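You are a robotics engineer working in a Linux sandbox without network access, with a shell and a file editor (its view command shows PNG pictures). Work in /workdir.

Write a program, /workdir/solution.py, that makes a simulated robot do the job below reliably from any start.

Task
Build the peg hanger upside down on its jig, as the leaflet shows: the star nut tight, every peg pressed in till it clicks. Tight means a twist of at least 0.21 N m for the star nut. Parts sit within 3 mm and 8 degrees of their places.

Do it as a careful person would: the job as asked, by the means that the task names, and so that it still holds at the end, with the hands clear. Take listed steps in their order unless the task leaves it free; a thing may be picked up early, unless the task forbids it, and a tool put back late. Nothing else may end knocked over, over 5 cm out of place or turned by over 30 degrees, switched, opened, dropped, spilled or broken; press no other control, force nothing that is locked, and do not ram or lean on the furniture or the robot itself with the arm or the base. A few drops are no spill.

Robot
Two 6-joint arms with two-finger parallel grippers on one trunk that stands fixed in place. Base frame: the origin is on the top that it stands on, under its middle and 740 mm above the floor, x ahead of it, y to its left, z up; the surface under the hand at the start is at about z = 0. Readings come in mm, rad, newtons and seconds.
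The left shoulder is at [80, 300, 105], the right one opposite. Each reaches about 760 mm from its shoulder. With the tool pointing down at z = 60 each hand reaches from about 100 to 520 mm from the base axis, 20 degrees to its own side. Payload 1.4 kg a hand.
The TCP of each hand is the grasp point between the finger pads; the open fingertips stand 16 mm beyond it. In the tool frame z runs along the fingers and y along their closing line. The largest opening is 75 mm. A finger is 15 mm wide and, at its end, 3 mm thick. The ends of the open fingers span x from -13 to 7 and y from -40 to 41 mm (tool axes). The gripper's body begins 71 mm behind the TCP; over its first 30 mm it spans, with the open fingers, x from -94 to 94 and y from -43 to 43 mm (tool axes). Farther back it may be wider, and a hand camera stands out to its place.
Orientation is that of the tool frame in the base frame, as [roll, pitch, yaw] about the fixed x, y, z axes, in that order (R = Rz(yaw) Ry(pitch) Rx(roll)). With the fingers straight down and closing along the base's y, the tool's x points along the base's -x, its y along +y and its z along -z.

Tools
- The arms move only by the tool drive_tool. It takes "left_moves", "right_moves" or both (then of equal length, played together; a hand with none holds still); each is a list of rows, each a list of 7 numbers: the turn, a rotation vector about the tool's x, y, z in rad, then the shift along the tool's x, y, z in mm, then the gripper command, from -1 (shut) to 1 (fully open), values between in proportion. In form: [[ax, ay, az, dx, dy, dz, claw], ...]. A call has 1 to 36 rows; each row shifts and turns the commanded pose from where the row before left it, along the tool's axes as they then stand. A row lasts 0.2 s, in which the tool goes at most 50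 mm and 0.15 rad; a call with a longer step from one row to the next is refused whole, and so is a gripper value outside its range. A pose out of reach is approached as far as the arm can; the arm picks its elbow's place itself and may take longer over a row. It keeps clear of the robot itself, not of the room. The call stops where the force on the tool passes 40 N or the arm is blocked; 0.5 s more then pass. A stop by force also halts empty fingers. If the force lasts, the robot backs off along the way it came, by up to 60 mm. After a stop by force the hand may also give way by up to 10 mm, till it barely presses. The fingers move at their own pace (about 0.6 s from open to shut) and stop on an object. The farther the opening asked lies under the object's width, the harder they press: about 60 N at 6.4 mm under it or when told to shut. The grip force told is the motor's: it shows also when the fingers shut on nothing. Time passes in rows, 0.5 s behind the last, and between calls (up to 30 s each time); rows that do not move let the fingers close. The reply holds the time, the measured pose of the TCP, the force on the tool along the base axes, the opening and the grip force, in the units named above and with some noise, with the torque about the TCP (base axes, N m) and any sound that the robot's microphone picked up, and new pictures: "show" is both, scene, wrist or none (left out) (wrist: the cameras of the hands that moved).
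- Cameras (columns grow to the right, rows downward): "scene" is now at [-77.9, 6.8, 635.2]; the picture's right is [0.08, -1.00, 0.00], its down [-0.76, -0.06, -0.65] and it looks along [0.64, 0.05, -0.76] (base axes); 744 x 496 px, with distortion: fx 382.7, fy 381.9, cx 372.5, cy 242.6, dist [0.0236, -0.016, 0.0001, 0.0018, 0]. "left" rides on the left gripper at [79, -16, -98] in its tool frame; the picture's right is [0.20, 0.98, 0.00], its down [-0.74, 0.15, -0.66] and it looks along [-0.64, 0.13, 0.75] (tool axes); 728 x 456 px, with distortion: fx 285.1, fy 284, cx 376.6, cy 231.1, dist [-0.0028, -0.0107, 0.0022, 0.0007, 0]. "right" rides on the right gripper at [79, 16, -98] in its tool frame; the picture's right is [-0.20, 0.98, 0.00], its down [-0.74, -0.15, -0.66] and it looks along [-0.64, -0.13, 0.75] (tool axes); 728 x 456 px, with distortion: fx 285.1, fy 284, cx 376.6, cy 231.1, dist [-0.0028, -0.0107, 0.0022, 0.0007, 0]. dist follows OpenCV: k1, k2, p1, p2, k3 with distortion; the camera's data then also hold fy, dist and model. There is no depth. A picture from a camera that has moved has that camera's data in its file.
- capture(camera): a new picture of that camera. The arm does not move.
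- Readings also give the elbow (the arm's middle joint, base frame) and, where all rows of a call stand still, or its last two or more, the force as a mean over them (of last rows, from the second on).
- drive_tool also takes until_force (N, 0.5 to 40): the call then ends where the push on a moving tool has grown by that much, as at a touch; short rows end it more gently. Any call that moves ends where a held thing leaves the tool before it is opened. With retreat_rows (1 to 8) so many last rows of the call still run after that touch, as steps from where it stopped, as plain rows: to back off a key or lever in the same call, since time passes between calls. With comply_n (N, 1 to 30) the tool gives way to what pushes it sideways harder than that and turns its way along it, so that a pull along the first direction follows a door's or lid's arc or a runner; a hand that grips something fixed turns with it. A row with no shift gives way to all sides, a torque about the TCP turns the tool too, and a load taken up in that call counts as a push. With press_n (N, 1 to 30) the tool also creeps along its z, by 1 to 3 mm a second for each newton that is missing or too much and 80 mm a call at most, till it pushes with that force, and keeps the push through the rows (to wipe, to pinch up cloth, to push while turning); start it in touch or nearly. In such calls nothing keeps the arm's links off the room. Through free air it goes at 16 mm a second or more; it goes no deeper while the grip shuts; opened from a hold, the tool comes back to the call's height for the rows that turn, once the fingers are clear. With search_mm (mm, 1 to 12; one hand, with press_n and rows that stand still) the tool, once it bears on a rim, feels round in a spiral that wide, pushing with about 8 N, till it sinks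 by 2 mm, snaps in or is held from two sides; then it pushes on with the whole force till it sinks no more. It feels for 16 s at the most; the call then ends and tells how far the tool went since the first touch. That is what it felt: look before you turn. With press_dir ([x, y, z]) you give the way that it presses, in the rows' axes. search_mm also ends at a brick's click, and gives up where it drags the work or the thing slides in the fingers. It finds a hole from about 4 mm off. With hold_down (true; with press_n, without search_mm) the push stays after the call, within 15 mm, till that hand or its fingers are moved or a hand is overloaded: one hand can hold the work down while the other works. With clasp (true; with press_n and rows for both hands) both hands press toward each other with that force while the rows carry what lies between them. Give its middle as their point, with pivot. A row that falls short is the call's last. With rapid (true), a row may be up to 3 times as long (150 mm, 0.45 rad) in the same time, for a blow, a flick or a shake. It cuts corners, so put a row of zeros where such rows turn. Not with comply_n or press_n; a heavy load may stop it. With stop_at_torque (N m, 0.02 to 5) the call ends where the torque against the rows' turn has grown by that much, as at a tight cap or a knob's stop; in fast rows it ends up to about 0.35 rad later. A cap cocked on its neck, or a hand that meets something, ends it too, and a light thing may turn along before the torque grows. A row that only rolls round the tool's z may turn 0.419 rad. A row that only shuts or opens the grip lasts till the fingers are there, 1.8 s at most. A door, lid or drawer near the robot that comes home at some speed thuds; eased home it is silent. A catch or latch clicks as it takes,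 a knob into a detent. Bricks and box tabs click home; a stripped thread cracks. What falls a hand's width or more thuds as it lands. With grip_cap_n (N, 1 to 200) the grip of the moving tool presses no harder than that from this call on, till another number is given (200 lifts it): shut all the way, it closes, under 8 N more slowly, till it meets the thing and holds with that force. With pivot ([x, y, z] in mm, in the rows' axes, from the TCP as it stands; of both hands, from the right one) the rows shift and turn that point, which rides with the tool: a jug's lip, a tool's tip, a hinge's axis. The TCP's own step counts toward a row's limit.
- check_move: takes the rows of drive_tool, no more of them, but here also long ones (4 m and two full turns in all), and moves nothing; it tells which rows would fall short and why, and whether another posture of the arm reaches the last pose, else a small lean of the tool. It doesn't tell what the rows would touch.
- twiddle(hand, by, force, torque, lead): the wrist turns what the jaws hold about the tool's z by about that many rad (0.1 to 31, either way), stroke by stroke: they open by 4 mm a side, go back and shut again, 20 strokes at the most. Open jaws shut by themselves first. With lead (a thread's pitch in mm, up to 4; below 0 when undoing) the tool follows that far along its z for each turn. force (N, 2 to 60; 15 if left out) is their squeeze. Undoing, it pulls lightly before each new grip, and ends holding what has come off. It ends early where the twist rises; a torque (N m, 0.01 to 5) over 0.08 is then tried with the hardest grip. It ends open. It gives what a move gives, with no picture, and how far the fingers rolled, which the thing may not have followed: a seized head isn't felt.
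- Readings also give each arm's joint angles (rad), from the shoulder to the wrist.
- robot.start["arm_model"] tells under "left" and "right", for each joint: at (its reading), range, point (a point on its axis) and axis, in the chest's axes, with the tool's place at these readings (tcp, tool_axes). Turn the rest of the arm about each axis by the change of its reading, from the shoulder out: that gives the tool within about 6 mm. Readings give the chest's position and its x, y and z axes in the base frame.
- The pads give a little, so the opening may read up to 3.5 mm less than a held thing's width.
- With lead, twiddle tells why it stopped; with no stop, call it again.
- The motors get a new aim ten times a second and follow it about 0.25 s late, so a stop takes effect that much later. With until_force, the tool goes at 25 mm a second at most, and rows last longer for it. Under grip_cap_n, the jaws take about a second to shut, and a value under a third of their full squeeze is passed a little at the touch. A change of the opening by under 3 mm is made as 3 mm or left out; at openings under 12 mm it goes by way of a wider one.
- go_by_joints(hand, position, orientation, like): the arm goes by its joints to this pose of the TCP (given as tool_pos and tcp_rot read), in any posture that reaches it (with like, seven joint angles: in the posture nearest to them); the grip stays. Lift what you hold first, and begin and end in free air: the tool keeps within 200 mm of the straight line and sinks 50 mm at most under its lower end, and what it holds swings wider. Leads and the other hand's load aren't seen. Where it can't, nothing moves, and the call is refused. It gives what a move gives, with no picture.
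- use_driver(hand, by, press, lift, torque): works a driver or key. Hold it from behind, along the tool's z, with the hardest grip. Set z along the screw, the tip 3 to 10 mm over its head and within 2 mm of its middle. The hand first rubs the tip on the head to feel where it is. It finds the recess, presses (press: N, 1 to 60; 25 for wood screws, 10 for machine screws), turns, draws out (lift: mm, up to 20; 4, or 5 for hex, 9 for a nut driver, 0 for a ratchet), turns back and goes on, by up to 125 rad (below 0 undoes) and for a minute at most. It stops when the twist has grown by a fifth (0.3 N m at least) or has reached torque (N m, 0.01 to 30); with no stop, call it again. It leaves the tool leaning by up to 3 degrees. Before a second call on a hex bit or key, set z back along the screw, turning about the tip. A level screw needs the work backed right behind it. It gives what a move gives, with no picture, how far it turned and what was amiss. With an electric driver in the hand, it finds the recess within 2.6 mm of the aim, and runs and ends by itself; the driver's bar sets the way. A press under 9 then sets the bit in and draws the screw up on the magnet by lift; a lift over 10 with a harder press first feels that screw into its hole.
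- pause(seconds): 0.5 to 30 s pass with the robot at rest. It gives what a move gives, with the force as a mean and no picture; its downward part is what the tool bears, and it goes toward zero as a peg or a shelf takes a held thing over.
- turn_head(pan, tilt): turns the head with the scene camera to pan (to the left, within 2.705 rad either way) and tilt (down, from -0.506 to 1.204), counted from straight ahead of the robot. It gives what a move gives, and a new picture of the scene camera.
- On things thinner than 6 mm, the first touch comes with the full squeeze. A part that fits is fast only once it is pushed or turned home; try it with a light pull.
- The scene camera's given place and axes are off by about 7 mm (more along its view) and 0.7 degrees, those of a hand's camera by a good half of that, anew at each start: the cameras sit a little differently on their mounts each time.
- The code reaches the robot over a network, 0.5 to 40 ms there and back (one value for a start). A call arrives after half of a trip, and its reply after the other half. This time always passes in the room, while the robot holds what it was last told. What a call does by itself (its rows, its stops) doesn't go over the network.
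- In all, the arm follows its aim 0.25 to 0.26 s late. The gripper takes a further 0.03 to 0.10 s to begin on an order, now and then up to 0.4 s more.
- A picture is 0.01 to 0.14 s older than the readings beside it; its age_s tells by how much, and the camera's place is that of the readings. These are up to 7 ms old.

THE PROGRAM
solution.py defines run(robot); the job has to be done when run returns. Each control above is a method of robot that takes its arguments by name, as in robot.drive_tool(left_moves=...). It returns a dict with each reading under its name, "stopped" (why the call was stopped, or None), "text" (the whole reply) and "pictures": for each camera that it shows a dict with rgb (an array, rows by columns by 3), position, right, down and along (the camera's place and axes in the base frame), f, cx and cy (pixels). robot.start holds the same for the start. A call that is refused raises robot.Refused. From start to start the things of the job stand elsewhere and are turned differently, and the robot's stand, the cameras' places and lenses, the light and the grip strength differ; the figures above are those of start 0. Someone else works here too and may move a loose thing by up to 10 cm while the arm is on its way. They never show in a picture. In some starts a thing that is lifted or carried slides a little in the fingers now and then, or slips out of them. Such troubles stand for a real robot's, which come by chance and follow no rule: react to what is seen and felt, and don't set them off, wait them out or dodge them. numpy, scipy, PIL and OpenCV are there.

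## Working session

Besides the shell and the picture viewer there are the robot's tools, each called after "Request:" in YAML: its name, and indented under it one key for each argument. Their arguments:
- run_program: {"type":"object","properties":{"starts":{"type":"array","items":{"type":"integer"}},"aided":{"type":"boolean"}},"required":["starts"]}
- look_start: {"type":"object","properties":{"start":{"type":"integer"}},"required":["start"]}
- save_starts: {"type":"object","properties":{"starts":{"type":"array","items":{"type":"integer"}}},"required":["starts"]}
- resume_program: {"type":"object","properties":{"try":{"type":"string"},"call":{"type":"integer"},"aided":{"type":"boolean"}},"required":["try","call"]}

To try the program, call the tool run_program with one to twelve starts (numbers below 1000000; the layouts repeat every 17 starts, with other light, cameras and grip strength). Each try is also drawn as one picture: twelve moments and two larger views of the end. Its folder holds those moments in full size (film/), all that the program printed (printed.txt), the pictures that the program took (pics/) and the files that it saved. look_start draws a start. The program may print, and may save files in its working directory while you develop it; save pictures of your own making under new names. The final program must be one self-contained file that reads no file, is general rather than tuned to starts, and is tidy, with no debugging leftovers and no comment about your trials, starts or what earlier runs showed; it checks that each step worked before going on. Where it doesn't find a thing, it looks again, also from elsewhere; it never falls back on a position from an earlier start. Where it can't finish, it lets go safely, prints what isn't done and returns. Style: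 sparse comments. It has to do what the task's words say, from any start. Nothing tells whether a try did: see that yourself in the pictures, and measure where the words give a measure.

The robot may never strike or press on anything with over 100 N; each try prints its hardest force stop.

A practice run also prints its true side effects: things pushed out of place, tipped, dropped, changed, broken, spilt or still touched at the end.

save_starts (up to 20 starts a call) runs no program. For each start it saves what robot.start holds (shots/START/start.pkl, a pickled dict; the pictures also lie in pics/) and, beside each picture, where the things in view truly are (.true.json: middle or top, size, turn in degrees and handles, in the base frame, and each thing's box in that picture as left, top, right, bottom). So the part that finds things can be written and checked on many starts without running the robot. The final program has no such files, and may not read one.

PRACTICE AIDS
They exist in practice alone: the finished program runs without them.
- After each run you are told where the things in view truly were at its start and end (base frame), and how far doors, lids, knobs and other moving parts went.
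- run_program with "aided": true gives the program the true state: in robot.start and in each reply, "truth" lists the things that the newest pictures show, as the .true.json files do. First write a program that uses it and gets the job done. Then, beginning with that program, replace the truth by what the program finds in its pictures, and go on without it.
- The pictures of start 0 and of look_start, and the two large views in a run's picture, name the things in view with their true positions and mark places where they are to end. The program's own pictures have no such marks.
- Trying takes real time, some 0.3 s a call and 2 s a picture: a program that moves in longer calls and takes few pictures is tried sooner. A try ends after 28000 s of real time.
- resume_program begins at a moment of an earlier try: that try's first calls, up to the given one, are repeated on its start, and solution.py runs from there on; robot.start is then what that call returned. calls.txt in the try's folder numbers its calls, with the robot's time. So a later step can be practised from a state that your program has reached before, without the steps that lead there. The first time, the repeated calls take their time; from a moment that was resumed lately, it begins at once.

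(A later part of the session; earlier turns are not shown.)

```bash
cd /workdir && cat src/g_job.py
```

```text
# ---------------------------------------------------------------- handling parts

def name_of(kind):
    return dict(bar='hanger arm', disc='lock disc', nut='star nut').get(kind, kind + ' peg')


def tip_of(arm):
    """The point of the held part that enters its seat, in the tool's axes."""
    return apply(arm.hold, UP * -STEM * (arm.held.kind in PEG_HEIGHT))


def held_key(arm):
    grasp = Grasp(np.zeros(3), 0, 0, arm.gap + 1.5, spare=14)
    grasp.T = inv(arm.hold)
    return arm, grasp


class Handler(Bench):
    """Finds parts, takes them up and sets them down."""

    def view_of(self, target, distance, swing=0.):
        """Brings the camera of the better placed hand over a point; returns that arm."""
        (_, q), arm = min([(viewpoint(arm, target, Obstacles(self.standing()), distance, swing), arm)
                           for arm in self.arms], key=lambda entry: entry[0][0])
        self.take_turn(arm)
        arm.open(Arm.WIDEST)
        self.go(arm, q)
        return arm

    def hand_search_view(self, arm):
        view, _ = self.look(arm)
        view.T = arm.T @ arm.mount
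        return view

    def rests(self, part):
        if not part.fell:
            return [np.eye(4)]
        lying = [shifted(rest, UP * z) for rest in rests_of(part.kind) for z in (0, STAND_TOP, JIG_Z + 3)]
        return lying + [pose(UP * STAND_TOP)] * (part.kind in PEG_HEIGHT)

    def inspect(self, part):
        """Looks at a loose part from near by; tells whether it is there."""
        found = False
        for distance, swing in ((185, 0), (170, .7), (170, -.7)):
            arm = self.view_of(part.middle, distance, swing)
            if part.fell or swing and not found:
                part.state = 'lost'
                for seen in self.spot(self.hand_search_view(arm), part.kind, 1, part.middle, 50, self.rests(part)):
                    part.T = seen.T
                part.state = 'loose'
            body = self.look(arm)[1].get(part)
            found = body is not None and body.found(25)
            if part.checked:
                break
        part.checked, part.state = found, 'loose' if found else 'lost'
        return found

    def search_views(self, part):
        """Views that may show a lost part, each with the middle and the reach of the area to search."""
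        if part.fell:
            below = part.middle * [1, 1, 0] + UP * 40
            yield self.hand_search_view(self.view_of(below, 260)), below, 200
        for arm in self.arms:
            self.park(arm)
        for view in self.scene_views():
            self.align_scene(view)
            yield view, self.hub[:3, 3], 600
        for target in at_level(ring(230, 8, self.hub[:2, 3]), 0):
            if self.on_table(target) and any(viewpoint(arm, target, Obstacles(self.standing()), 280)[1] is not None for arm in self.arms):
                yield self.hand_search_view(self.view_of(target, 280)), target, 260

    def seek(self, part):
        """Finds a part that is not where it was thought to be."""
        last, tried = part.T, []
        for view, near, within in self.search_views(part):
            if part.kind in PEG_HEIGHT and not part.fell:
                if self.follow_stand(view):
                    return
                continue
            for found in self.spot(view, part.kind, 2, near, within, self.rests(part)):
                if all(norm(found.middle - place) > 25 for place in tried):
                    tried.append(found.middle)
                    part.T, part.state, part.checked = found.T, 'loose', False
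                    if self.inspect(part):
                        return
                    break
        part.T, part.fell = last, True
        raise Trouble(f'the {name_of(part.kind)} is not to be found')

    def see_again(self, arm, part):
        body = self.look(arm)[1].get(part)
        if part.state == 'loose' and not (body and body.found(25)):
            part.state = 'lost'
            raise Trouble(f'the {name_of(part.kind)} is not where it was')

    def reach_round(self, arm, part, grasp, place=None):
        """Brings the open fingers round a part, or round the place (a function) where it ought to be."""
        def over(height):
            goal = (place() if place else part.T) @ grasp.T
            return arm.lifted(inverse(arm.hand, goal), goal[2, 3] + height)
        self.take_turn(arm)
        arm.open(grasp.opening)
        clear = clear_above(part.kind)
        if part.state == 'loose':
            self.go(arm, over(85))
            self.see_again(arm, part)
            arm.follow([over(85), over(clear)], 20)
        else:
            self.go(arm, over(clear))
        self.see_again(arm, part)
        self.busy = arm
        arm.follow([over(clear), over((clear + 13) / 2), over(13)], 10)
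        for height in (8, 4, 0):
            arm.track(shifted((place() if place else part.T) @ grasp.T, UP * height))
        arm.settle((place() if place else part.T) @ grasp.T, .9)

    def withdraw(self, arm, rise):
        self.busy = None
        arm.follow([arm.lifted(arm.q, arm.T[2, 3] + z) for z in (10, 25, rise + 15)], 10)

    def pick(self, arm, part, grasp):
        self.reach_round(arm, part, grasp)
        start, hold = arm.T, inv(arm.T) @ part.T
        arm.shut()
        if abs(arm.gap - grasp.width + 1.5) > 4:
            part.checked = False
            raise Trouble(f'missed the {name_of(part.kind)}')
        arm.held, arm.hold, part.state = part, hold, 'held'
        if part.kind in PEG_HEIGHT and not part.fell:
            part.home = inv(self.all('stand')[0].T) @ part.T
            arm.slide(shifted(start, UP * (STEM + 4)), 5)
        arm.follow([arm.lifted(arm.q, start[2, 3] + 45)], 15)
        self.busy = None
        self.see_hold(arm, [1.5, 1.5, 1.5, .03, .05, .03])

    def see_hold(self, arm, slack=None):
        """Looks with a hand that holds a part, and looks harder if the part has slid in the fingers."""
        view, bodies = self.look(arm, slack)
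        if bodies[arm.held].support > .62:
            return
        trials = []
        for x, z, turn in itertools.product((0, -5, 5), (0, -5, 5), (0, -.15, .15, -.35, .35)):
            body = self.held_body(arm, pose((x, 0, z), ry(turn)) @ arm.hold, [4, .7, 4, .03, .15, .03])
            fit(view, [body], (10, 5, 3), steady=True)
            trials.append(body)
        best = max(trials, key=lambda body: body.support * body.seen ** .3)
        if best.found() and best.support > bodies[arm.held].support + .05:
            arm.hold = arm.mount @ best.T
        elif bodies[arm.held].support < .35:
            raise Trouble(f'cannot make out the {name_of(arm.held.kind)} in the hand')

    def tool_for(self, arm, T, height=0.):
        return shifted(T, UP * height) @ inv(arm.hold)

    def height(self, arm, T):
        return (arm.T @ arm.hold - T)[2, 3]

    def bring_over(self, arm, place, entry):
        """Brings the held part just over the pose that the function place tells, from entry mm above it."""
        near = inverse(arm.hand, self.tool_for(arm, place(), entry + 9))
        self.go(arm, arm.lifted(near, forward(arm.hand, near)[2, 3] + 25))
        self.see_hold(arm)
        self.busy = arm
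        arm.slide(self.tool_for(arm, place(), entry + 12), 8)
        for height in (9, 6.5, 4):
            arm.track(self.tool_for(arm, place(), entry + height))
        self.see_hold(arm)

    def hover(self, arm, T, tolerance=.6):
        """Holds the part just over the mouth of its seat."""
        goal = self.tool_for(arm, T, ENTRY[arm.held.kind] + 2.5)
        if self.height(arm, T) < ENTRY[arm.held.kind] + 1:
            arm.track(shifted(arm.T, UP * (goal - arm.T)[2, 3]), 0)
        arm.track(goal)
        arm.settle(goal, tolerance, tip_of(arm), 4)

    def dab(self, arm, T):
        """Sets the part lightly on the mouth of its seat; returns the seat as the part then tells it."""
        for depth, gain in ((.5, .5), (3, .2), (5.5, 0)):
            arm.track(self.tool_for(arm, T, ENTRY[arm.held.kind] - depth), gain, upward=0)
        return shifted(T, (arm.T @ arm.hold - T)[:3, 3] * [.6, .6, 0])

    def feel_in(self, arm, T):
        """Dabs the held part on its seat and around it till it sinks in, then lowers it; returns the height left."""
        entry = ENTRY[arm.held.kind]
        for step in at_level(np.vstack([(0, 0), ring(1.3, 6), ring(2.5, 10)]), 0):
            self.hover(arm, shifted(T, step))
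            found = self.dab(arm, shifted(T, step))
            if self.height(arm, T) < entry - 2.8:
                for height in [*np.arange(entry - 8, 0, -5), -1, -2.5]:
                    arm.track(self.tool_for(arm, found, height), .2, upward=0)
                    if self.height(arm, T) > max(height, 0) + 3.5:
                        break
                break
        return self.height(arm, T)

    def let_go(self, arm, state):
        part, arm.held = arm.held, None
        part.T, part.state, part.fell = arm.T @ arm.hold, state, False
        arm.open(arm.gap + 14)
        self.withdraw(arm, clear_above(part.kind))

    def resting_places(self, part):
        """Free poses in which a part could be set down: in holes of the stand, and on the table."""
        stand, obstacles = self.all('stand')[0].T, Obstacles(self.standing(part))
        holes = [stand @ peg.home for peg in self.all(part.kind) if peg.home is not None]
        holes = [T for T in holes if all(norm((t.T - T)[:3, 3]) > 12 for t in self.standing(part) if t.kind in PEG_HEIGHT)]
        spots = [BASE[hand] + rz(SIDE[hand] * angle * DEG) @ (r, 0, 0)
                 for hand in HANDS for angle in range(-75, 46, 20) for r in (200, 280, 360)]
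        spots = [spot for spot in spots if self.on_table(spot) and obstacles.gaps(np.r_[spot + UP * 60, 0][None]).min() > 59]
        spots = sorted(spots, key=lambda spot: norm(spot - part.middle))[:8]
        yaws, middle = np.arange(8) * np.pi / 4, part.shape.middle
        lying = [upright(*spot, yaw) @ shifted(rest, apply(rest, middle) * [-1, -1, 0])
                 for spot in spots for yaw in yaws for rest in rests_of(part.kind)]
        return ([T @ upright(0, 0, 0, yaw) for T in holes for yaw in yaws]
                + [T for T in lying if obstacles.gaps(moved_balls(T, part.shape.balls))[:-1].min() > 12])

    def put_down(self, arm, T):
        part = arm.held
        standing = part.kind in PEG_HEIGHT and tilt_of(T) < .5
        ground = self.all('stand' if standing else 'jig')[0]
        within = inv(ground.T) @ T
        self.bring_over(arm, lambda: ground.T @ within, STEM * standing)
        if not standing:
            for height in (1.5, -1.5):
                arm.track(self.tool_for(arm, ground.T @ within, height), .3, upward=0)
        elif self.feel_in(arm, ground.T @ within) > 4:
            raise Trouble(f'the {name_of(part.kind)} does not go into the stand')
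        self.let_go(arm, 'loose')
        part.T, part.fell, part.checked = ground.T @ within, tilt_of(T) > .5, False

    def ways(self, keys, part, T):
        return Options(keys, part.kind, [[T]], pick_rise(part.kind), self.standing(part)).costs()

    def best_rest(self, part, keys, onward):
        """Where to set a part down by one of the keys (a dict of ways), so that one of the onward ones can take it."""
        best = HOPELESS, None, None
        for T in self.resting_places(part):
            cost, key, _ = cheapest({key: (way[0] + keys[key][0], T) for key, way in self.ways(keys, part, T).items()})
            if cost < best[0]:
                otherwise = 100 + 100 * tilt_of(T) + 200 * (tilt_of(T) > tilt_of(part.T) - .5)
                best = min(best, (cost + min(cheapest(self.ways(onward, part, T))[0], otherwise), key, T), key=lambda way: way[0])
        return best

    def make_way(self, part, onward):
        """Moves a part to where one of the onward (arm, grasp) pairs can take it."""
        keys = list(itertools.product(self.arms, GRASPS[part.kind] + odd_grasps_of(part.kind)))
        cost, key, T = self.best_rest(part, self.ways(keys, part, part.T), onward)
        if cost > 100 and tilt_of(part.T) < .2 and self.drag(part, onward):
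            return
        if key is None:
            raise Trouble(f'no hand can get at the {name_of(part.kind)}')
        self.pick(key[0], part, key[1])
        self.put_down(key[0], T)

    def drag(self, part, onward):
        """Draws a part over the table with the tips of the shut fingers, if that is of use."""
        obstacles, balls = Obstacles(self.standing(part)), moved_balls(part.T, part.shape.balls)
        gaps = np.minimum(obstacles.gaps(balls), 10) - 1
        shifts = [d for d in at_level(np.vstack([ring(r, 12) for r in (45, 80, 120)]), 0) if self.on_table(part.middle + d)
                  and all(np.all(obstacles.gaps(balls + np.r_[k * d, 0]) > gaps) for k in (.2, .4, .6, .8, 1))]
        merits = [cheapest(self.ways(onward, part, shifted(part.T, d)))[0] + norm(d) / 40 for d in shifts]
        touches = self.ways(list(itertools.product(self.arms, touches_of(part.kind))), part, part.T)
        for merit, d in sorted(zip(merits, shifts), key=lambda entry: entry[0]):
            there = self.ways(touches, part, shifted(part.T, d))
            _, key, _ = cheapest({key: (way[0] + touches[key][0], None) for key, way in there.items()})
            if key and merit < HOPELESS:
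                arm, touch = key
                self.reach_round(arm, part, touch)
                start = shifted(part.T @ touch.T, -2 * UP)
                path = [inverse(arm.hand, shifted(start, d * k)) for k in np.linspace(0, 1, 8)]
                arm.follow([q + 6 * press_lead(arm.hand, q) for q in path], 6)
                part.T, part.checked = shifted(part.T, d), False
                arm.follow(path[-1:], 8)
                self.withdraw(arm, 30)
                return True
        return False
```

```bash
cd /workdir && cat src/h_main.py; cat dev/trace.py
```

```text
# ---------------------------------------------------------------- the nut

class Spanner:
    """A hand that turns the nut, stroke by stroke."""
    TIGHT = .6

    def __init__(self, job):
        self.job, self.nut, self.hub_yaws = job, job.all('nut')[0], []
        obstacles, ways = Obstacles(job.standing(self.nut)), []
        for self.arm, self.lean in itertools.product(job.arms, np.arange(10, 41, 5) * DEG):
            radial = np.arctan2(*(job.hub[:3, 3] - BASE[self.arm.hand])[1::-1])
            headings = radial + np.arange(-120, 121, 10) * DEG
            costs = np.array([self.cost(heading, obstacles) for heading in headings])
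            for span in (6, 12, 18):
                for k in range(span + 1, len(costs) - 2):
                    cost = costs[k - span - 1:k + 3].max() + 60 / span + 8 * self.lean
                    ways.append((cost, self.arm, self.lean, headings[k], headings[k - span]))
        cost, self.arm, self.lean, self.first, self.last = min(ways, key=lambda way: way[0])
        if cost > HOPELESS:
            raise Trouble('no hand can turn the star nut')
        self.heading = self.start()

    @property
    def height(self):
        return self.nut.T[2, 3] - NUT_SEAT

    def grasp(self, heading):
        return Grasp((0, 0, 12), heading, self.lean, 33)

    def place(self):
        return pose(self.job.hub[:3, 3] * [1, 1, 0] + UP * self.nut.T[2, 3])

    def tool(self, heading, rise=0.):
        return shifted(self.place() @ self.grasp(heading).T, UP * rise)

    def cost(self, heading, obstacles):
        way = approach(self.arm, self.tool(heading), self.grasp(heading), 'nut', 6, obstacles)
        return way[0] + crowding(way[1].min()) if way else HOPELESS

    def start(self):
        """The heading at which the pads lie flat on two of the nut's lobes each."""
        return self.first + wrap(yaw_of(self.nut.T) + 30 * DEG - self.first + 10 * DEG, 60 * DEG) - 10 * DEG

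    def get_on(self):
        self.heading = self.start()
        self.job.reach_round(self.arm, self.nut, self.grasp(self.heading), self.place)

    def get_off(self):
        self.job.withdraw(self.arm, clear_above('nut'))
        self.job.look(self.arm)

    def swing(self, heading, rise=0.):
        count = int(abs(heading - self.heading) / .124) + 1
        between = np.linspace(self.heading, heading, count + 1)[1:]
        self.heading = heading
        return self.arm.follow([inverse(self.arm.hand, self.tool(h, rise)) for h in between], 16)

    def twist(self, reply):
        return reply[self.arm.hand + '_moment'][2]

    def stroke(self, push):
        """One stroke, cut short where the twist shows that the nut is tight; tells whether it is."""
        near = self.height < 2
        self.swing(self.start())
        self.arm.settle(self.tool(self.heading), .8 if near else 1.6)
        self.arm.shut()
        if not 27 < self.arm.gap < 38:
            raise Trouble('missed the star nut')
        twist, end = 0., self.heading - 60 * DEG * np.floor((self.heading - self.last) / (60 * DEG) + .15)
        while self.heading > end + 1e-3:
            turn = -min((60 if not near else 20 if twist < .25 else 6) * DEG, self.heading - end)
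            self.nut.T = self.nut.T @ upright(0, 0, PITCH * turn / (2 * np.pi), turn)
            twist = self.twist(self.swing(self.heading + turn, -push))
            if twist > self.TIGHT and np.mean([self.twist(self.job.link.call('pause', seconds=.5)) for _ in range(2)]) > self.TIGHT - .05:
                return True
        return False

    def ease(self):
        """Takes the twist off the wrist."""
        self.arm.play([self.arm.aim + (self.arm.reading - self.arm.aim) * k for k in (.5, 1)])
        self.heading += apart(self.tool(self.heading), self.arm.T)[5]

    def screw(self, height):
        """Screws the nut down to a height, or till it is tight: then it stays gripped."""
        push = .8
        for number in range(45):
            if self.height < height:
                return False
            before = self.height
            if self.stroke(push):
                self.ease()
                return True
            if self.height < 2:
                self.ease()
            self.arm.open(50)
            if number % 4 == 0 or self.height < 2.5:
                self.job.look(self.arm)
                self.hub_yaws.append(yaw_of(inv(self.job.jig) @ self.job.hub))
                push = 3. if self.height > max(before + .5, 5) else .8
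        raise Trouble('the star nut does not get tight')

    def square(self):
        """Turns the whole hanger by its tight nut till it lies square on the jig."""
        for _ in range(4):
            self.job.look(self.arm)
            off = self.job.askew()
            if abs(off) < .4 * DEG:
                break
            before = self.arm.T
            for _ in range(2):
                self.arm.track(self.place() @ upright(0, 0, 0, -off) @ inv(self.place()) @ before, .5)
            self.job.turn_hanger(apart(before, self.arm.T)[5])
        self.ease()


# ---------------------------------------------------------------- the job

class Job(Handler):
    def __init__(self, robot):
        super().__init__(robot)
        self.calibrated, self.tight, self.seat, self.tries = [], False, None, 0

    def seats(self, kind):
        """The free seats for a kind of part, each as the list of poses in which the part may sit there."""
        if kind == 'bar':
            seats = [[self.hub @ T @ upright(PIN_AT, 0, PLATE_Z)] for T in QUARTERS]
        elif kind in SOCKET_AT:
            seats = [[bar.T @ upright(SOCKET_AT[kind], 0, SOCKET_TOP, yaw) for yaw in (0, np.pi)] for bar in self.all('bar')]
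        elif kind == 'green':
            seats = [[pose(apply(self.all('nut')[0].T, UP * NUT_TOP), self.hub[:3, :3]) @ T for T in QUARTERS]]
        else:
            z = PLATE_Z + BAR_TOP + DISC_TOP * (kind == 'nut')
            seats = [[self.hub @ upright(0, 0, z, yaw * DEG) for yaw in range(0, 360, 20)]]
        return [seat for seat in seats if all(norm((t.T - seat[0])[:2, 3]) > 12 for t in self.all(kind, 'placed'))]

    def seat_near(self, kind, T):
        """The seat's pose that is most like T."""
        return min(itertools.chain(*self.seats(kind)), key=lambda S: norm(offset(S, T) * [1, 1, 1, 20, 20, 20]))

    def seat_ways(self, keys, part):
        seats = self.seats(part.kind)
        options = Options(keys, part.kind, seats, ENTRY[part.kind] + 9, self.standing(part))
        return [options.costs(j) for j in range(len(seats))]

    def onward_keys(self, part):
        return list(dict.fromkeys(itertools.chain(*self.seat_ways(list(itertools.product(self.arms, GRASPS[part.kind])), part))))

    def fetch(self, kind):
        """Takes up the next part of a kind, or does what has to come before that."""
        for part in self.all(kind, 'lost'):
            return self.seek(part)
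        parts, seats = self.all(kind, 'loose'), self.seats(kind)
        for part in parts:
            if not part.checked and not self.inspect(part):
                part.fell = kind in PEG_HEIGHT and not part.fell and any(t.checked for t in parts) or part.fell
                raise Trouble(f'the {name_of(kind)} is not where it seemed to be')
        _, (part, j, arm, grasp) = plan_step(self.arms, parts, seats, self.standing(*parts))
        if arm is None:
            return self.make_way(part, self.onward_keys(part))
        self.seat, self.tries = seats[j][0][:3, 3], 0
        self.pick(arm, part, grasp)

    def set_aside(self, arm):
        """Puts the held part down where it can be taken afresh."""
        _, _, T = self.best_rest(arm.held, {held_key(arm): (0, None)}, self.onward_keys(arm.held))
        if T is None:
            raise Trouble(f'no place to put the {name_of(arm.held.kind)} down')
        self.put_down(arm, T)

    def mount(self, arm):
        """Puts the held part in its seat."""
        part, self.tries = arm.held, self.tries + 1
        ways = [cheapest(ways) for ways in self.seat_ways([held_key(arm)], part) if ways]
        if not ways or self.tries > 3:
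            return self.set_aside(arm)
        chosen = min(ways, key=lambda way: norm(way[2][:3, 3] - self.seat))[2]

        def place():
            return self.seat_near(part.kind, chosen)
        self.bring_over(arm, place, ENTRY[part.kind])
        if part.kind in PEG_HEIGHT:
            self.press_in(arm, self.find_mouth(arm, place))
        elif self.feel_in(arm, place()) > (ENTRY['nut'] - 3.5 if part.kind == 'nut' else 3):
            raise Trouble(f'the {name_of(part.kind)} does not go down on its seat')
        seat = place()
        self.let_go(arm, 'placed')
        self.confirm(arm, part, seat)

    def confirm(self, arm, part, seat):
        """Sees that a part that has been let go is in its seat."""
        for swing in (0, .6, -.6):
            if swing:
                arm = self.view_of(part.middle, 170, swing)
            body = self.look(arm)[1].get(part)
            if body and body.found(25) and norm((part.T - seat)[:2, 3]) < 6 and tilt_of(part.T) < 7 * DEG:
                break
        else:
            part.state, part.fell = 'lost', True
            raise Trouble(f'the {name_of(part.kind)} did not stay in its seat')
        if part.kind in PEG_HEIGHT:
            base = min(self.all('nut' if part.kind == 'green' else 'bar'), key=lambda t: norm(t.middle - part.middle))
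            part.base = base, inv(base.T) @ part.T

    # -------- the pegs

    def touch_rim(self, arm, place):
        """Sets the peg's stem on the rim beside its socket, which tells how far from the camera the peg is."""
        sight = (place() - arm.T @ arm.mount)[:3, 3]
        beside = shifted(place(), unit(np.cross(sight, UP)) * (STEM_RADIUS[arm.held.kind] + 1.8))
        arm.track(self.tool_for(arm, beside, STEM + 2.5))
        self.dab(arm, beside)
        self.look(arm)
        tip = apply(arm.T, tip_of(arm))
        sight = unit(tip - (arm.T @ arm.mount)[:3, 3])
        arm.hold = inv(arm.T) @ shifted(arm.T @ arm.hold, sight * np.clip((place()[2, 3] - tip[2]) / sight[2], -4, 4))

    def find_mouth(self, arm, place):
        """Dabs the peg on its socket and around it till the stem lies lower than on the rim."""
        self.touch_rim(arm, place)
        on_rim = arm.reading
        for step in at_level(np.vstack([(0, 0), (0, 0), ring(1.2, 5)]), 0):
            self.hover(arm, shifted(place(), step), 1.5)
            self.look(arm, [.03] * 3 + [.001] * 3)
            arm.settle(self.tool_for(arm, shifted(place(), step), STEM + 2.5), .45, tip_of(arm), 4)
            found = self.dab(arm, shifted(place(), step))
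            if (apply(arm.pose_at(on_rim), tip_of(arm)) - apply(arm.T, tip_of(arm)))[2] > .6:
                return found
        raise Trouble(f'the {name_of(arm.held.kind)} does not find its socket')

    def press(self, arm, T, most):
        """Presses the held peg straight down, ever harder, till it clicks; tells whether it did."""
        def resting():
            return arm.as_read(inverse(arm.hand, self.tool_for(arm, T, max(self.height(arm, T), 0))))
        clicked = False
        for force in range(5, most + 1, 3):
            reply = arm.play(arm.rows_to([resting() + force * press_lead(arm.hand, arm.q)], 20))
            clicked = bool(re.search('heard:.*(snap|click)', reply['text']))
            if clicked or fell_short(reply):
                break
        for _ in range(2):
            arm.play(arm.rows_to([resting()], 8))
        return clicked

    def press_in(self, arm, T):
        for most in (29, 38, 44):
            if self.press(arm, T, most):
                return
            if self.height(arm, T) > STEM - 3.5:
                break
        raise Trouble(f'the {name_of(arm.held.kind)} does not click in')

    # -------- the nut and the bars under it

    def turn_hanger(self, angle):
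        turn = self.hub @ upright(0, 0, 0, angle) @ inv(self.hub)
        for thing in self.things:
            if thing.state == 'placed':
                thing.T = turn @ thing.T

    def crooked(self, bar):
        """How far a bar is turned from where it should lie before tightening, which drags it a little."""
        return wrap(yaw_of(bar.T) - yaw_of(self.hub), np.pi / 2) - .4 * DEG

    def askew(self):
        """How far the bars, taken together, are turned from the jig's rails."""
        return np.mean([wrap(np.arctan2(*apply(inv(self.jig) @ bar.T, (120, 0, 0))[1::-1]), np.pi / 2) for bar in self.all('bar')])

    def straighten(self, bar):
        """Lines a bar up with the hub, between fingers that are closed to its width."""
        def place():
            return bar.T @ upright(0, 0, 0, -self.crooked(bar))
        grasps = [Grasp((x, 0, lowest_grip(lean) + 1), heading, lean, 23, abs(lean - .1) * 3)
                  for x in (85, 100) for heading in (0, np.pi) for lean in np.arange(-20, 51, 10) * DEG]
        _, key, _ = cheapest(self.ways(list(itertools.product(self.arms, grasps)), bar, place()))
        if key is None:
            return
        arm, grasp = key
        self.reach_round(arm, bar, grasp, place)
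        arm.open(16)
        arm.play([arm.aim])
        for _ in range(4):
            bar.T = place()
            self.look(arm)
            if abs(self.crooked(bar)) < .45 * DEG:
                break
            goal = place() @ inv(bar.T) @ arm.T
            arm.track(goal, 0)
            arm.settle(goal, .35, tries=2)
        arm.open(grasp.opening)
        self.withdraw(arm, clear_above('bar'))

    def tighten(self):
        spanner, hub = Spanner(self), self.all('hub')[0]
        spanner.get_on()
        tight = spanner.screw(1.2)
        if not tight:
            spanner.get_off()
            if spanner.hub_yaws:
                hub.T = upright(*hub.T[:2, 3], 0, yaw_of(self.jig) + np.median(spanner.hub_yaws[-7:]))
            hub.state = 'fixed'
            try:
                for bar in self.all('bar'):
                    if abs(self.crooked(bar)) > .7 * DEG:
                        self.straighten(bar)
            finally:
                hub.state = 'placed'
            spanner.get_on()
            tight = spanner.screw(-3)
        if tight:
            spanner.square()
        spanner.arm.open(50)
        spanner.get_off()
        self.tight = tight and spanner.height < 2.5
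        if not self.tight:
            raise Trouble('the star nut is not tight down on the disc')

    # -------- the whole

    def get_ready(self):
        if not self.things:
            self.find_jig()
        if self.table is None:
            for arm in self.arms:
                self.park(arm)
            self.survey()
        for arm in self.arms[::-1]:
            if arm not in self.calibrated:
                self.calibrate(arm)
                self.calibrated.append(arm)
        self.all('hub')[0].state = 'placed'

    def left_to_do(self):
        steps = []
        for kind, count in COUNT.items():
            steps += [kind] * (count - len(self.all(kind, 'placed'))) + ['tighten'] * (kind == 'nut' and not self.tight)
        return steps

    def advance(self):
        step, holder = self.left_to_do()[0], next((arm for arm in self.arms if arm.held), None)
        if len(self.calibrated) < len(self.arms):
            self.get_ready()
        elif holder:
            self.mount(holder)
        elif step == 'tighten':
            self.tighten()
        else:
            self.fetch(step)

    def back_off(self):
        """Takes a hand that is among things up into free air."""
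        arm = self.busy
        if arm:
            if not arm.held:
                arm.open(min(arm.gap + 14, 50) if arm.claw < -.5 else arm.gap)
            self.withdraw(arm, 45)

    def build(self):
        left, attempts = None, 0
        while self.left_to_do():
            attempts = attempts + 1 if self.left_to_do() == left else 0
            left = self.left_to_do()
            if attempts > 16:
                break
            try:
                self.back_off()
                self.advance()
            except Trouble as trouble:
                print('Trying again:', trouble)

    def finish(self):
        steps = [self.back_off] + [functools.partial(self.set_aside, arm) for arm in self.arms if arm.held]
        for step in steps + [self.back_off] + [functools.partial(self.park, arm) for arm in self.arms]:
            try:
                step()
            except Trouble as trouble:
                print('While clearing up:', trouble)
        left = ['tightening the star nut' if step == 'tighten' else name_of(step) for step in self.left_to_do()]
        print('Not done: ' + ', '.join(left) if left else 'The peg hanger is built.')


def run(robot):
    job = Job(robot)
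    job.build()
    job.finish()


# ======== development harness (not part of the final program) ========
import pickle, time, os, traceback
np.set_printoptions(suppress=True, linewidth=200, precision=1, floatmode='fixed')
LOG = open('trace.txt', 'w'); LOOKS = []; CALLS = []; T0 = time.time(); NCALL = [0]
def say(*a):
    print(f'[{NCALL[0]}]', *a, file=LOG, flush=True)
def _wrap(cls, name, before=None, after=None):
    f = getattr(cls, name)
    def g(self, *a, **k):
        if before: before(self, *a, **k)
        r = f(self, *a, **k)
        if after: after(self, r, *a, **k)
        return r
    setattr(cls, name, g)
_call = Link.call
def _traced(self, tool, **kw):
    r = _call(self, tool, **kw); NCALL[0] += 1
    CALLS.append((tool, kw, {k: v for k, v in r.items() if k != 'pictures'}))
    extra = [l for l in r['text'].split('\n') if l and not re.match(r'(left|right)_|t:|chest|head|(left|right) joints', l)]
    if (extra and tool not in ('capture', 'turn_head')) or r['stopped']: say('   ', tool, r['stopped'], extra)
    return r
Link.call = _traced
def _after_look(self, r, arm, *a, **k):
    view, bodies = r
    say(f'look#{len(LOOKS)}', arm.hand[0], 'cam', offset(view.expected, view.T) * [1, 1, 1, 57, 57, 57],
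        ' '.join(f"{t.kind[:2]}{'*' if b.held else ''}:{b.support:.2f}/{b.seen:.0f}" for t, b in bodies.items() if b.seen > 8))
    if arm.held in bodies:
        b = bodies[arm.held]; M = arm.mount
        A, B = M @ b.expected, M @ b.T
        say('      hold moved (tool axes)', B[:3, 3] - A[:3, 3], rotvec(B[:3, :3] @ A[:3, :3].T) * 57, 'part at', (inv(self.hub) @ arm.T @ arm.hold)[:3, 3], rotvec((inv(self.hub) @ arm.T @ arm.hold)[:3, :3]) * 57.3)
    LOOKS.append(dict(n=NCALL[0], hand=arm.hand, rgb=view.rgb.astype(np.uint8), K=view.K, dist=view.dist, T=view.T, expected=view.expected, spread=view.spread, hidden=np.packbits(view.hidden),
        bodies=[(t.kind, t.state, b.T, b.expected, b.slack, b.held, b.support, b.seen) for t, b in bodies.items()], mount=arm.mount, gap=arm.gap, hub=self.hub))
_wrap(Bench, 'look', after=_after_look)
def _after_settle(self, r, goal, tol, point=(0, 0, 0), *a, **k):
    say('   settle', r, 'miss', apply(self.T, point) - apply(goal, point), 'lag', (self.aim - self.reading) * 1000)
_wrap(Arm, 'settle', after=_after_settle)
def _after_track(self, r, goal, *a, **k):
    say('      track miss', apart(goal, self.T) * [1, 1, 1, 57, 57, 57], 'lead', apart(forward(self.hand, self.wanted), forward(self.hand, self.aim))[:3], 'F', np.array(r[self.hand + '_force']))
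_wrap(Arm, 'track', after=_after_track)
_wrap(Arm, 'shut', after=lambda s, r, *a, **k: say('   shut', s.gap, r[s.hand + '_grasp_force']))
def _cal(s, r, arm):
    k = Calibration.FIRST[arm.hand]; x = s.calibration.x
    say('calibrated', arm.hand, x[k:k + 6] * 57.3, x[k + 18:k + 24] * [1, 1, 1, 57, 57, 57], 'hub', s.hub[:2, 3], yaw_of(s.hub) * 57.3)
_wrap(Bench, 'calibrate', after=_cal)
_wrap(Bench, 'survey', after=lambda s, r: say('survey', [(t.kind, t.T[:2, 3].round().tolist(), round(yaw_of(t.T) * 57.3)) for t in s.things]))
_wrap(Job, 'pick', before=lambda s, arm, part, g: say('PICK', arm.hand, part.kind, part.T[:3, 3], 'lean', round(g.lean * 57.3), 'at', g.T[:3, 3], 'heading', round(yaw_of(pose(R=g.T[:3, :3] @ FLIP)) * 57.3), f'real {time.time() - T0:.0f}'))
_init = Trouble.__init__
def _trouble(self, *a): say('TROUBLE', *a); _init(self, *a)
Trouble.__init__ = _trouble
def checkpoint(job, name):
    ix = lambda t: None if t is None else job.things.index(t)
    state = dict(things=[{k: v for k, v in vars(t).items() if k != 'shape'} for t in job.things], cal=vars(job.calibration),
        arms=[dict(aim=a.aim, wanted=a.wanted, claw=a.claw, camera_seat=a.camera_seat, hold=a.hold, held=ix(a.held)) for a in job.arms], n=NCALL[0],
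        rest={k: v for k, v in vars(job).items() if isinstance(v, (int, float, str, bool, np.ndarray))})
    pickle.dump(state, open(f'cp_{name}_{NCALL[0]}.pkl', 'wb')); say('CHECKPOINT', name)
def restore(robot, path):
    state = pickle.load(open('/workdir/runs/' + path, 'rb'))
    class Fake: start = {**robot.start, **{k: v for k, v in pickle.load(open('/workdir/shots/0/start.pkl', 'rb')).items() if k not in robot.start or k == 'pictures'}}
    job = Job(Fake); job.link.robot = robot
    for d in state['things']:
        t = Thing(d['kind'], d['T']); vars(t).update(d); job.things.append(t)
    vars(job.calibration).update(state['cal']); vars(job).update(state['rest'])
    for a, d in zip(job.arms, state['arms']):
        a.wanted = d['aim']; vars(a).update(d); a.held = None if d['held'] is None else job.things[d['held']]
    NCALL[0] = state['n']
    job.link.call('pause', seconds=0.5)
    return job
def status(job, arm, label=''):
    r = job.link.reply; h = arm.hand
    P = inv(job.hub) @ arm.T @ (arm.hold if arm.held else np.eye(4))
    say('  ', label, 't', r['t'], 'at', P[:3, 3], rotvec(P[:3, :3]) * 57.3, 'lag', (arm.aim - arm.reading) * 1000, 'F', r.get(h + '_mean force', r[h + '_force']), 'M', r[h + '_moment'], 'gap', arm.gap)
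def run(robot):
    try:
        experiment(robot)
    except Exception:
        say(traceback.format_exc()); print(traceback.format_exc()[-1200:])
    finally:
        pickle.dump(LOOKS, open('looks.pkl', 'wb')); pickle.dump(CALLS, open('calls.pkl', 'wb')); say(f'real {time.time() - T0:.0f}')

def assembly(job, label=''):
    J = job.jig
    say('   ASSEMBLY', label, ' '.join(f"{t.kind[:2]}{(inv(J) @ t.T)[:3, 3]}{wrap(yaw_of(inv(J) @ t.T), np.pi / 2 if t.kind != 'nut' else np.pi / 3) * 57.3:.1f}" for t in job.things if t.state == 'placed'))

def _tipoff(job, arm, T): return apply(arm.T, tip_of(arm)) - (T[:3, 3] + UP * (ENTRY[arm.held.kind] if arm.held.kind not in PEG_HEIGHT else 0))
_wrap(Job, 'dab', after=lambda s, r, arm, T: say('   dab off', _tipoff(s, arm, T).round(2).tolist(), 'F', np.array(s.link.reply[arm.hand + '_force'])))
_wrap(Job, 'touch_rim', after=lambda s, r, arm, T: say('   rim off', _tipoff(s, arm, r).round(2).tolist()))
_wrap(Job, 'press', after=lambda s, r, arm, T: say('   PRESS', r, 'height', round(s.height(arm, T), 1)))
```

```bash
cd /workdir && cat /tmp/ed.py; cat dev/lay.py dev/p1.py dev/p2.py dev/vu.py dev/e9.py; ls runs runs/021*; python -m pyflakes --version; which pylint flake8 ruff
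```

```text
def sub(path, *pairs):
    s = open(path).read()
    for a, b in pairs:
        assert s.count(a) == 1, (path, s.count(a), a)
        s = s.replace(a, b)
    open(path, 'w').write(s)
def cut(path, a, b, new):
    s = open(path).read(); i = s.index(a); j = s.index(b, i) if b else len(s)
    open(path, 'w').write(s[:i] + new + s[j:])
exec(open('/workdir/dev/vu.py').read())
HUBS={0:(320,50,45),1:(320,50,45),2:(320,150,45),3:(316,-241,45),4:(318,55,45),5:(315,-55,45),6:(320,50,45),7:(315,-50,45),8:(312,48,45),9:(320,150,45),10:(325,50,45),11:(320,50,45),12:(312,-48,45),13:(322,50,45),14:(325,50,45),15:(332,92,0),16:(397,163,0)}
LEAF={0:(234,77,-2),1:(236,-109,-1),2:(227,-86,4),3:(227,102,-2),4:(240,-82,-1),5:(232,45,-8),6:(243,34,4),7:(245,52,0),8:(213,-133,9),9:(228,26,-9),10:(247,-11,0),11:(250,-79,1),12:(253,122,0),13:(240,55,2),14:(256,111,-2),15:(227,-13,-50),16:(242,-98,-42)}
def layout(s):
    x,y,a=HUBS[s]; H=upright(x,y,0,a*DEG); lx,ly,la=LEAF[s]
    things=[Thing('hub',H,'fixed'),Thing('jig',H,'fixed'),Thing('leaflet',upright(x,y,0,la*DEG)@upright(lx,ly),'fixed')]
    for t in truth(s):
        n=t['name']; T=upright(*t['centre'][:2],0,t['yaw']*DEG)
        if n=='hanger arm': things.append(Thing('bar',T@upright(-62,0)))
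        elif n=='lock disc': things.append(Thing('disc',T))
        elif n=='star nut': things.append(Thing('nut',T))
        elif n=='peg stand': things.append(Thing('stand',T,'fixed'))
        elif n.endswith('peg'): things.append(Thing(n.split()[-2],shifted(T,UP*15)))
    return H,things
def seats_of(H,kind):
    half=upright(0,0,0,np.pi)
    if kind=='bar': return [[H@Q@upright(PIN_AT,0,PLATE_Z)] for Q in QUARTERS]
    if kind in SOCKET_AT: return [[H@Q@upright(PIN_AT+SOCKET_AT[kind],0,PLATE_Z+SOCKET_TOP)@x for x in (np.eye(4),half)] for Q in QUARTERS]
    z=PLATE_Z+BAR_TOP+{'disc':0,'nut':DISC_TOP,'green':DISC_TOP+NUT_TOP}[kind]
    return [[H@upright(0,0,z,a*DEG) for a in range(0,360,90 if kind=='green' else 30)]]
class R: pass
def setup(s):
    r=R(); r.start=shot(s); link=Link(r); cal=Calibration(); cal.x[[3,27]]=-2.3*DEG
    return [Arm(link,cal,h) for h in HANDS],*layout(s)
def plot(s,size=420):
    arms,H,things=setup(s); im=np.full((size,size,3),255,np.uint8); sc=size/1300
    P=lambda X:np.c_[size/2-X[:,1]*sc,size-(X[:,0]+150)*sc].astype(np.int32)
    for t in things:
        for T,(a,b,c,r) in t.shape.blocks:
            cv2.polylines(im,[P(apply(t.T@T,at_level(rounded(-a,a,-b,b,min(r,a,b)),c)))],True,dict(yellow=(0,180,220),red=(0,0,255),green=(0,160,0),disc=(160,160,0)).get(t.kind,(0,0,0)))
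        if t.kind=='bar': cv2.circle(im,tuple(map(int,P(t.T[None,:3,3])[0])),3,(255,0,0),-1)
    for b in BASE.values():
        for r in (58,600): cv2.circle(im,tuple(map(int,P(b[None])[0])),int(r*sc),(180,180,180))
    cv2.putText(im,str(s),(5,20),0,.7,(0,0,0),2); return im
exec(open('/workdir/dev/lay.py').read())
if __name__=='__main__':
  for s in map(int,sys.argv[1:]):
    r=R(); r.start=shot(s); link=Link(r); cal=Calibration(); cal.x[[3,27]]=-2.3*DEG
    arms=[Arm(link,cal,h) for h in HANDS]; H,things=layout(s); out=[]; t0=time.time()
    for kind in ('bar','disc','nut','yellow','red','green'):
        seats=seats_of(H,kind); o=[]
        while parts:=[t for t in things if t.kind==kind and t.state=='loose']:
            cost,(part,j,arm,g)=plan_step(arms,parts,seats,[t for t in things if t not in parts])
            o.append(f'{arm.hand[0].upper()}{g.lean/DEG:.0f}'+('s' if g.width==16 and kind!='bar' else '') if arm else f'--({cost:.0f})')
            part.T=seats.pop(j)[0]; part.state='placed'
        out.append(kind[0]+':'+' '.join(o))
    print(s,' | '.join(out),round(time.time()-t0),flush=True)
exec(open('/workdir/dev/lay.py').read())
s=int(sys.argv[1])
r=R(); r.start=shot(s); link=Link(r); cal=Calibration(); cal.x[[3,27]]=-2.3*DEG
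arms=[Arm(link,cal,h) for h in HANDS]; H,things=layout(s)
for t in things: print(t.kind,t.T[:3,3].round(),round(yaw_of(t.T)/DEG))
def brief(c):
    d={}
    for (arm,g),(cost,T) in c.items(): d.setdefault((arm.hand[0],round(yaw_of(pose(R=g.T[:3,:3]@FLIP))/DEG)),set()).add(round(g.lean/DEG))
    return {k:(min(v),max(v)) for k,v in d.items()}
for kind in ('bar','disc','nut','yellow','red','green'):
    seats=seats_of(H,kind); parts=[t for t in things if t.kind==kind]; others=[t for t in things if t not in parts]
    if kind in sys.argv[2:]:
        picks=Options(arms,kind,[[p.T] for p in parts],STEM+4 if kind in PEG_HEIGHT else 6,others); places=Options(arms,kind,seats,ENTRY[kind]+9,others)
        for i,p in enumerate(parts): print(kind,'pick',p.T[:2,3].round(),brief(picks.costs(i,())))
        for j,p in enumerate(seats): print(kind,'seat',p[0][:2,3].round(),brief(places.costs(j,())))
    for p,S in zip(parts,seats): p.T=S[0]; p.state='placed'
import pickle,time,json,sys,glob,os
for f in sorted(glob.glob('/workdir/src/*.py')): exec(compile(open(f).read(),f,'exec'))
np.set_printoptions(suppress=True, linewidth=170, precision=2)
def load(run): return pickle.load(open(f'/workdir/runs/{run}/log.pkl','rb'))
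def shot(s): return pickle.load(open(f'/workdir/shots/{s}/start.pkl','rb'))
def truth(s):
    T={}
    for f in glob.glob(f'/workdir/shots/{s}/pics/*.true.json'):
        for t in json.load(open(f))['things']: T[(t['name'],tuple(t['centre']))]=t
    return list(T.values())
def draw(view,bodies,sc=3,box=None,rot=True,blockers=(),gamma=.75):
    im=cv2.resize((255*(view.rgb/255)**gamma).astype(np.uint8)[...,::-1],None,fx=sc,fy=sc,interpolation=cv2.INTER_CUBIC)
    pts=[]
    if len(bodies): solids=solids_seen(view,[*bodies,*blockers])
    for b in bodies:
        idx=visible_edges(view,b,solids)[0]
        uv=view.pixels(apply(b.in_camera(view),b.shape.points[idx])); pts.append(uv)
        for u,v in (uv+.5)*sc-.5: cv2.circle(im,(int(u*16),int(v*16)),14,(255,0,255),-1,cv2.LINE_AA,4)
    if box is not None:
        p=np.vstack([pts[i] for i in box])
        if len(p):
            lo=np.maximum(p.min(0)-15,0)*sc; hi=(p.max(0)+15)*sc
            im=im[int(lo[1]):int(hi[1]),int(lo[0]):int(hi[0])]
    return im[::-1,::-1].copy() if rot else im
def mont(ims,out,cols,W=None):
    if W: ims=[cv2.resize(i,None,fx=min(W/i.shape[1],W*.75/i.shape[0]),fy=min(W/i.shape[1],W*.75/i.shape[0]),interpolation=cv2.INTER_AREA) for i in ims]
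    H=max(i.shape[0] for i in ims); W=max(i.shape[1] for i in ims)
    ims=[cv2.copyMakeBorder(i,0,H-i.shape[0],0,W-i.shape[1],0) for i in ims]
    while len(ims)%cols: ims.append(np.zeros_like(ims[0]))
    cv2.imwrite(out,np.vstack([np.hstack(ims[i:i+cols]) for i in range(0,len(ims),cols)]))
def looks(run): return pickle.load(open(f'/workdir/runs/{run}/looks.pkl','rb'))
def unpack(L):
    v=View.__new__(View); v.rgb=L['rgb'].astype(np.float32); v.K=L['K']; v.dist=L['dist']; v.T=L['T']; v.expected=L['expected']; v.spread=L['spread']
    v.size=np.array(v.rgb.shape[1::-1]); v.hidden=np.unpackbits(L['hidden'])[:v.rgb.shape[0]*v.rgb.shape[1]].reshape(v.rgb.shape[:2])>0; v.maps={}
    B=[]
    for kind,state,T,exp,slack,held,sup,seen in L['bodies']:
        b=Body(SHAPES[kind],T,slack,held); b.expected=exp; b.kind=kind; b.state=state; B.append(b)
    return v,B
def around(v,B,X,half,sc=5,marks=True):
    u,w=v.project(np.array(X,float)[None])[0]
    im=draw(v,B if marks else [],sc,rot=False)
    x0,y0=int(max(u-half,0)*sc),int(max(w-half*.75,0)*sc)
    return im[y0:y0+int(1.5*half*sc),x0:x0+int(2*half*sc)][::-1,::-1].copy()
def experiment(robot):
    job = restore(robot, '018_start0/cp_held_607.pkl'); arm = job.arms[1]
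    seat = min(job.seats('yellow'), key=lambda s: norm(s[0][:2, 3] - [259, 115]))
    for n, kind in enumerate(['yellow'] * 4 + ['red'] * 4 + ['green']):
        if n: arm, grasp, seat = job.fetch(kind)
        part = arm.held
        T = job.bring_over(arm, seat)
        for attempt in range(3):
            try:
                S = job.find_mouth(arm, T)
            except Trouble:
                job.hover(arm, T, 2); continue
            if job.press(arm, S): break
            job.hover(arm, T, 2); job.look(arm)
        job.let_go(arm); job.look(arm); assembly(job)
        say('placed', offset(T, part.T) * [1, 1, 1, 57, 57, 57])
    for arm in job.arms: job.park(arm)
    checkpoint(job, 'done')
runs:
002_start16
003_start0
004_start0
005_start0
006_start0
007_start0
008_start0
009_start0
010_start0
011_start0
012_start0
013_start0
014_start0
015_start0
016_start0
017_start0
018_start0
019_start0
020_start0
021_start0

runs/021_start0:
calls.pkl
calls.txt
film
film.png
looks.pkl
pics
printed.txt
solution.py
trace.txt
python3.13: No module named pyflakes
which: no pylint in (/usr/local/sbin:/usr/local/bin:/usr/sbin:/usr/bin:/sbin:/bin)
which: no flake8 in (/usr/local/sbin:/usr/local/bin:/usr/sbin:/usr/bin:/sbin:/bin)
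which: no ruff in (/usr/local/sbin:/usr/local/bin:/usr/sbin:/usr/bin:/sbin:/bin)
```

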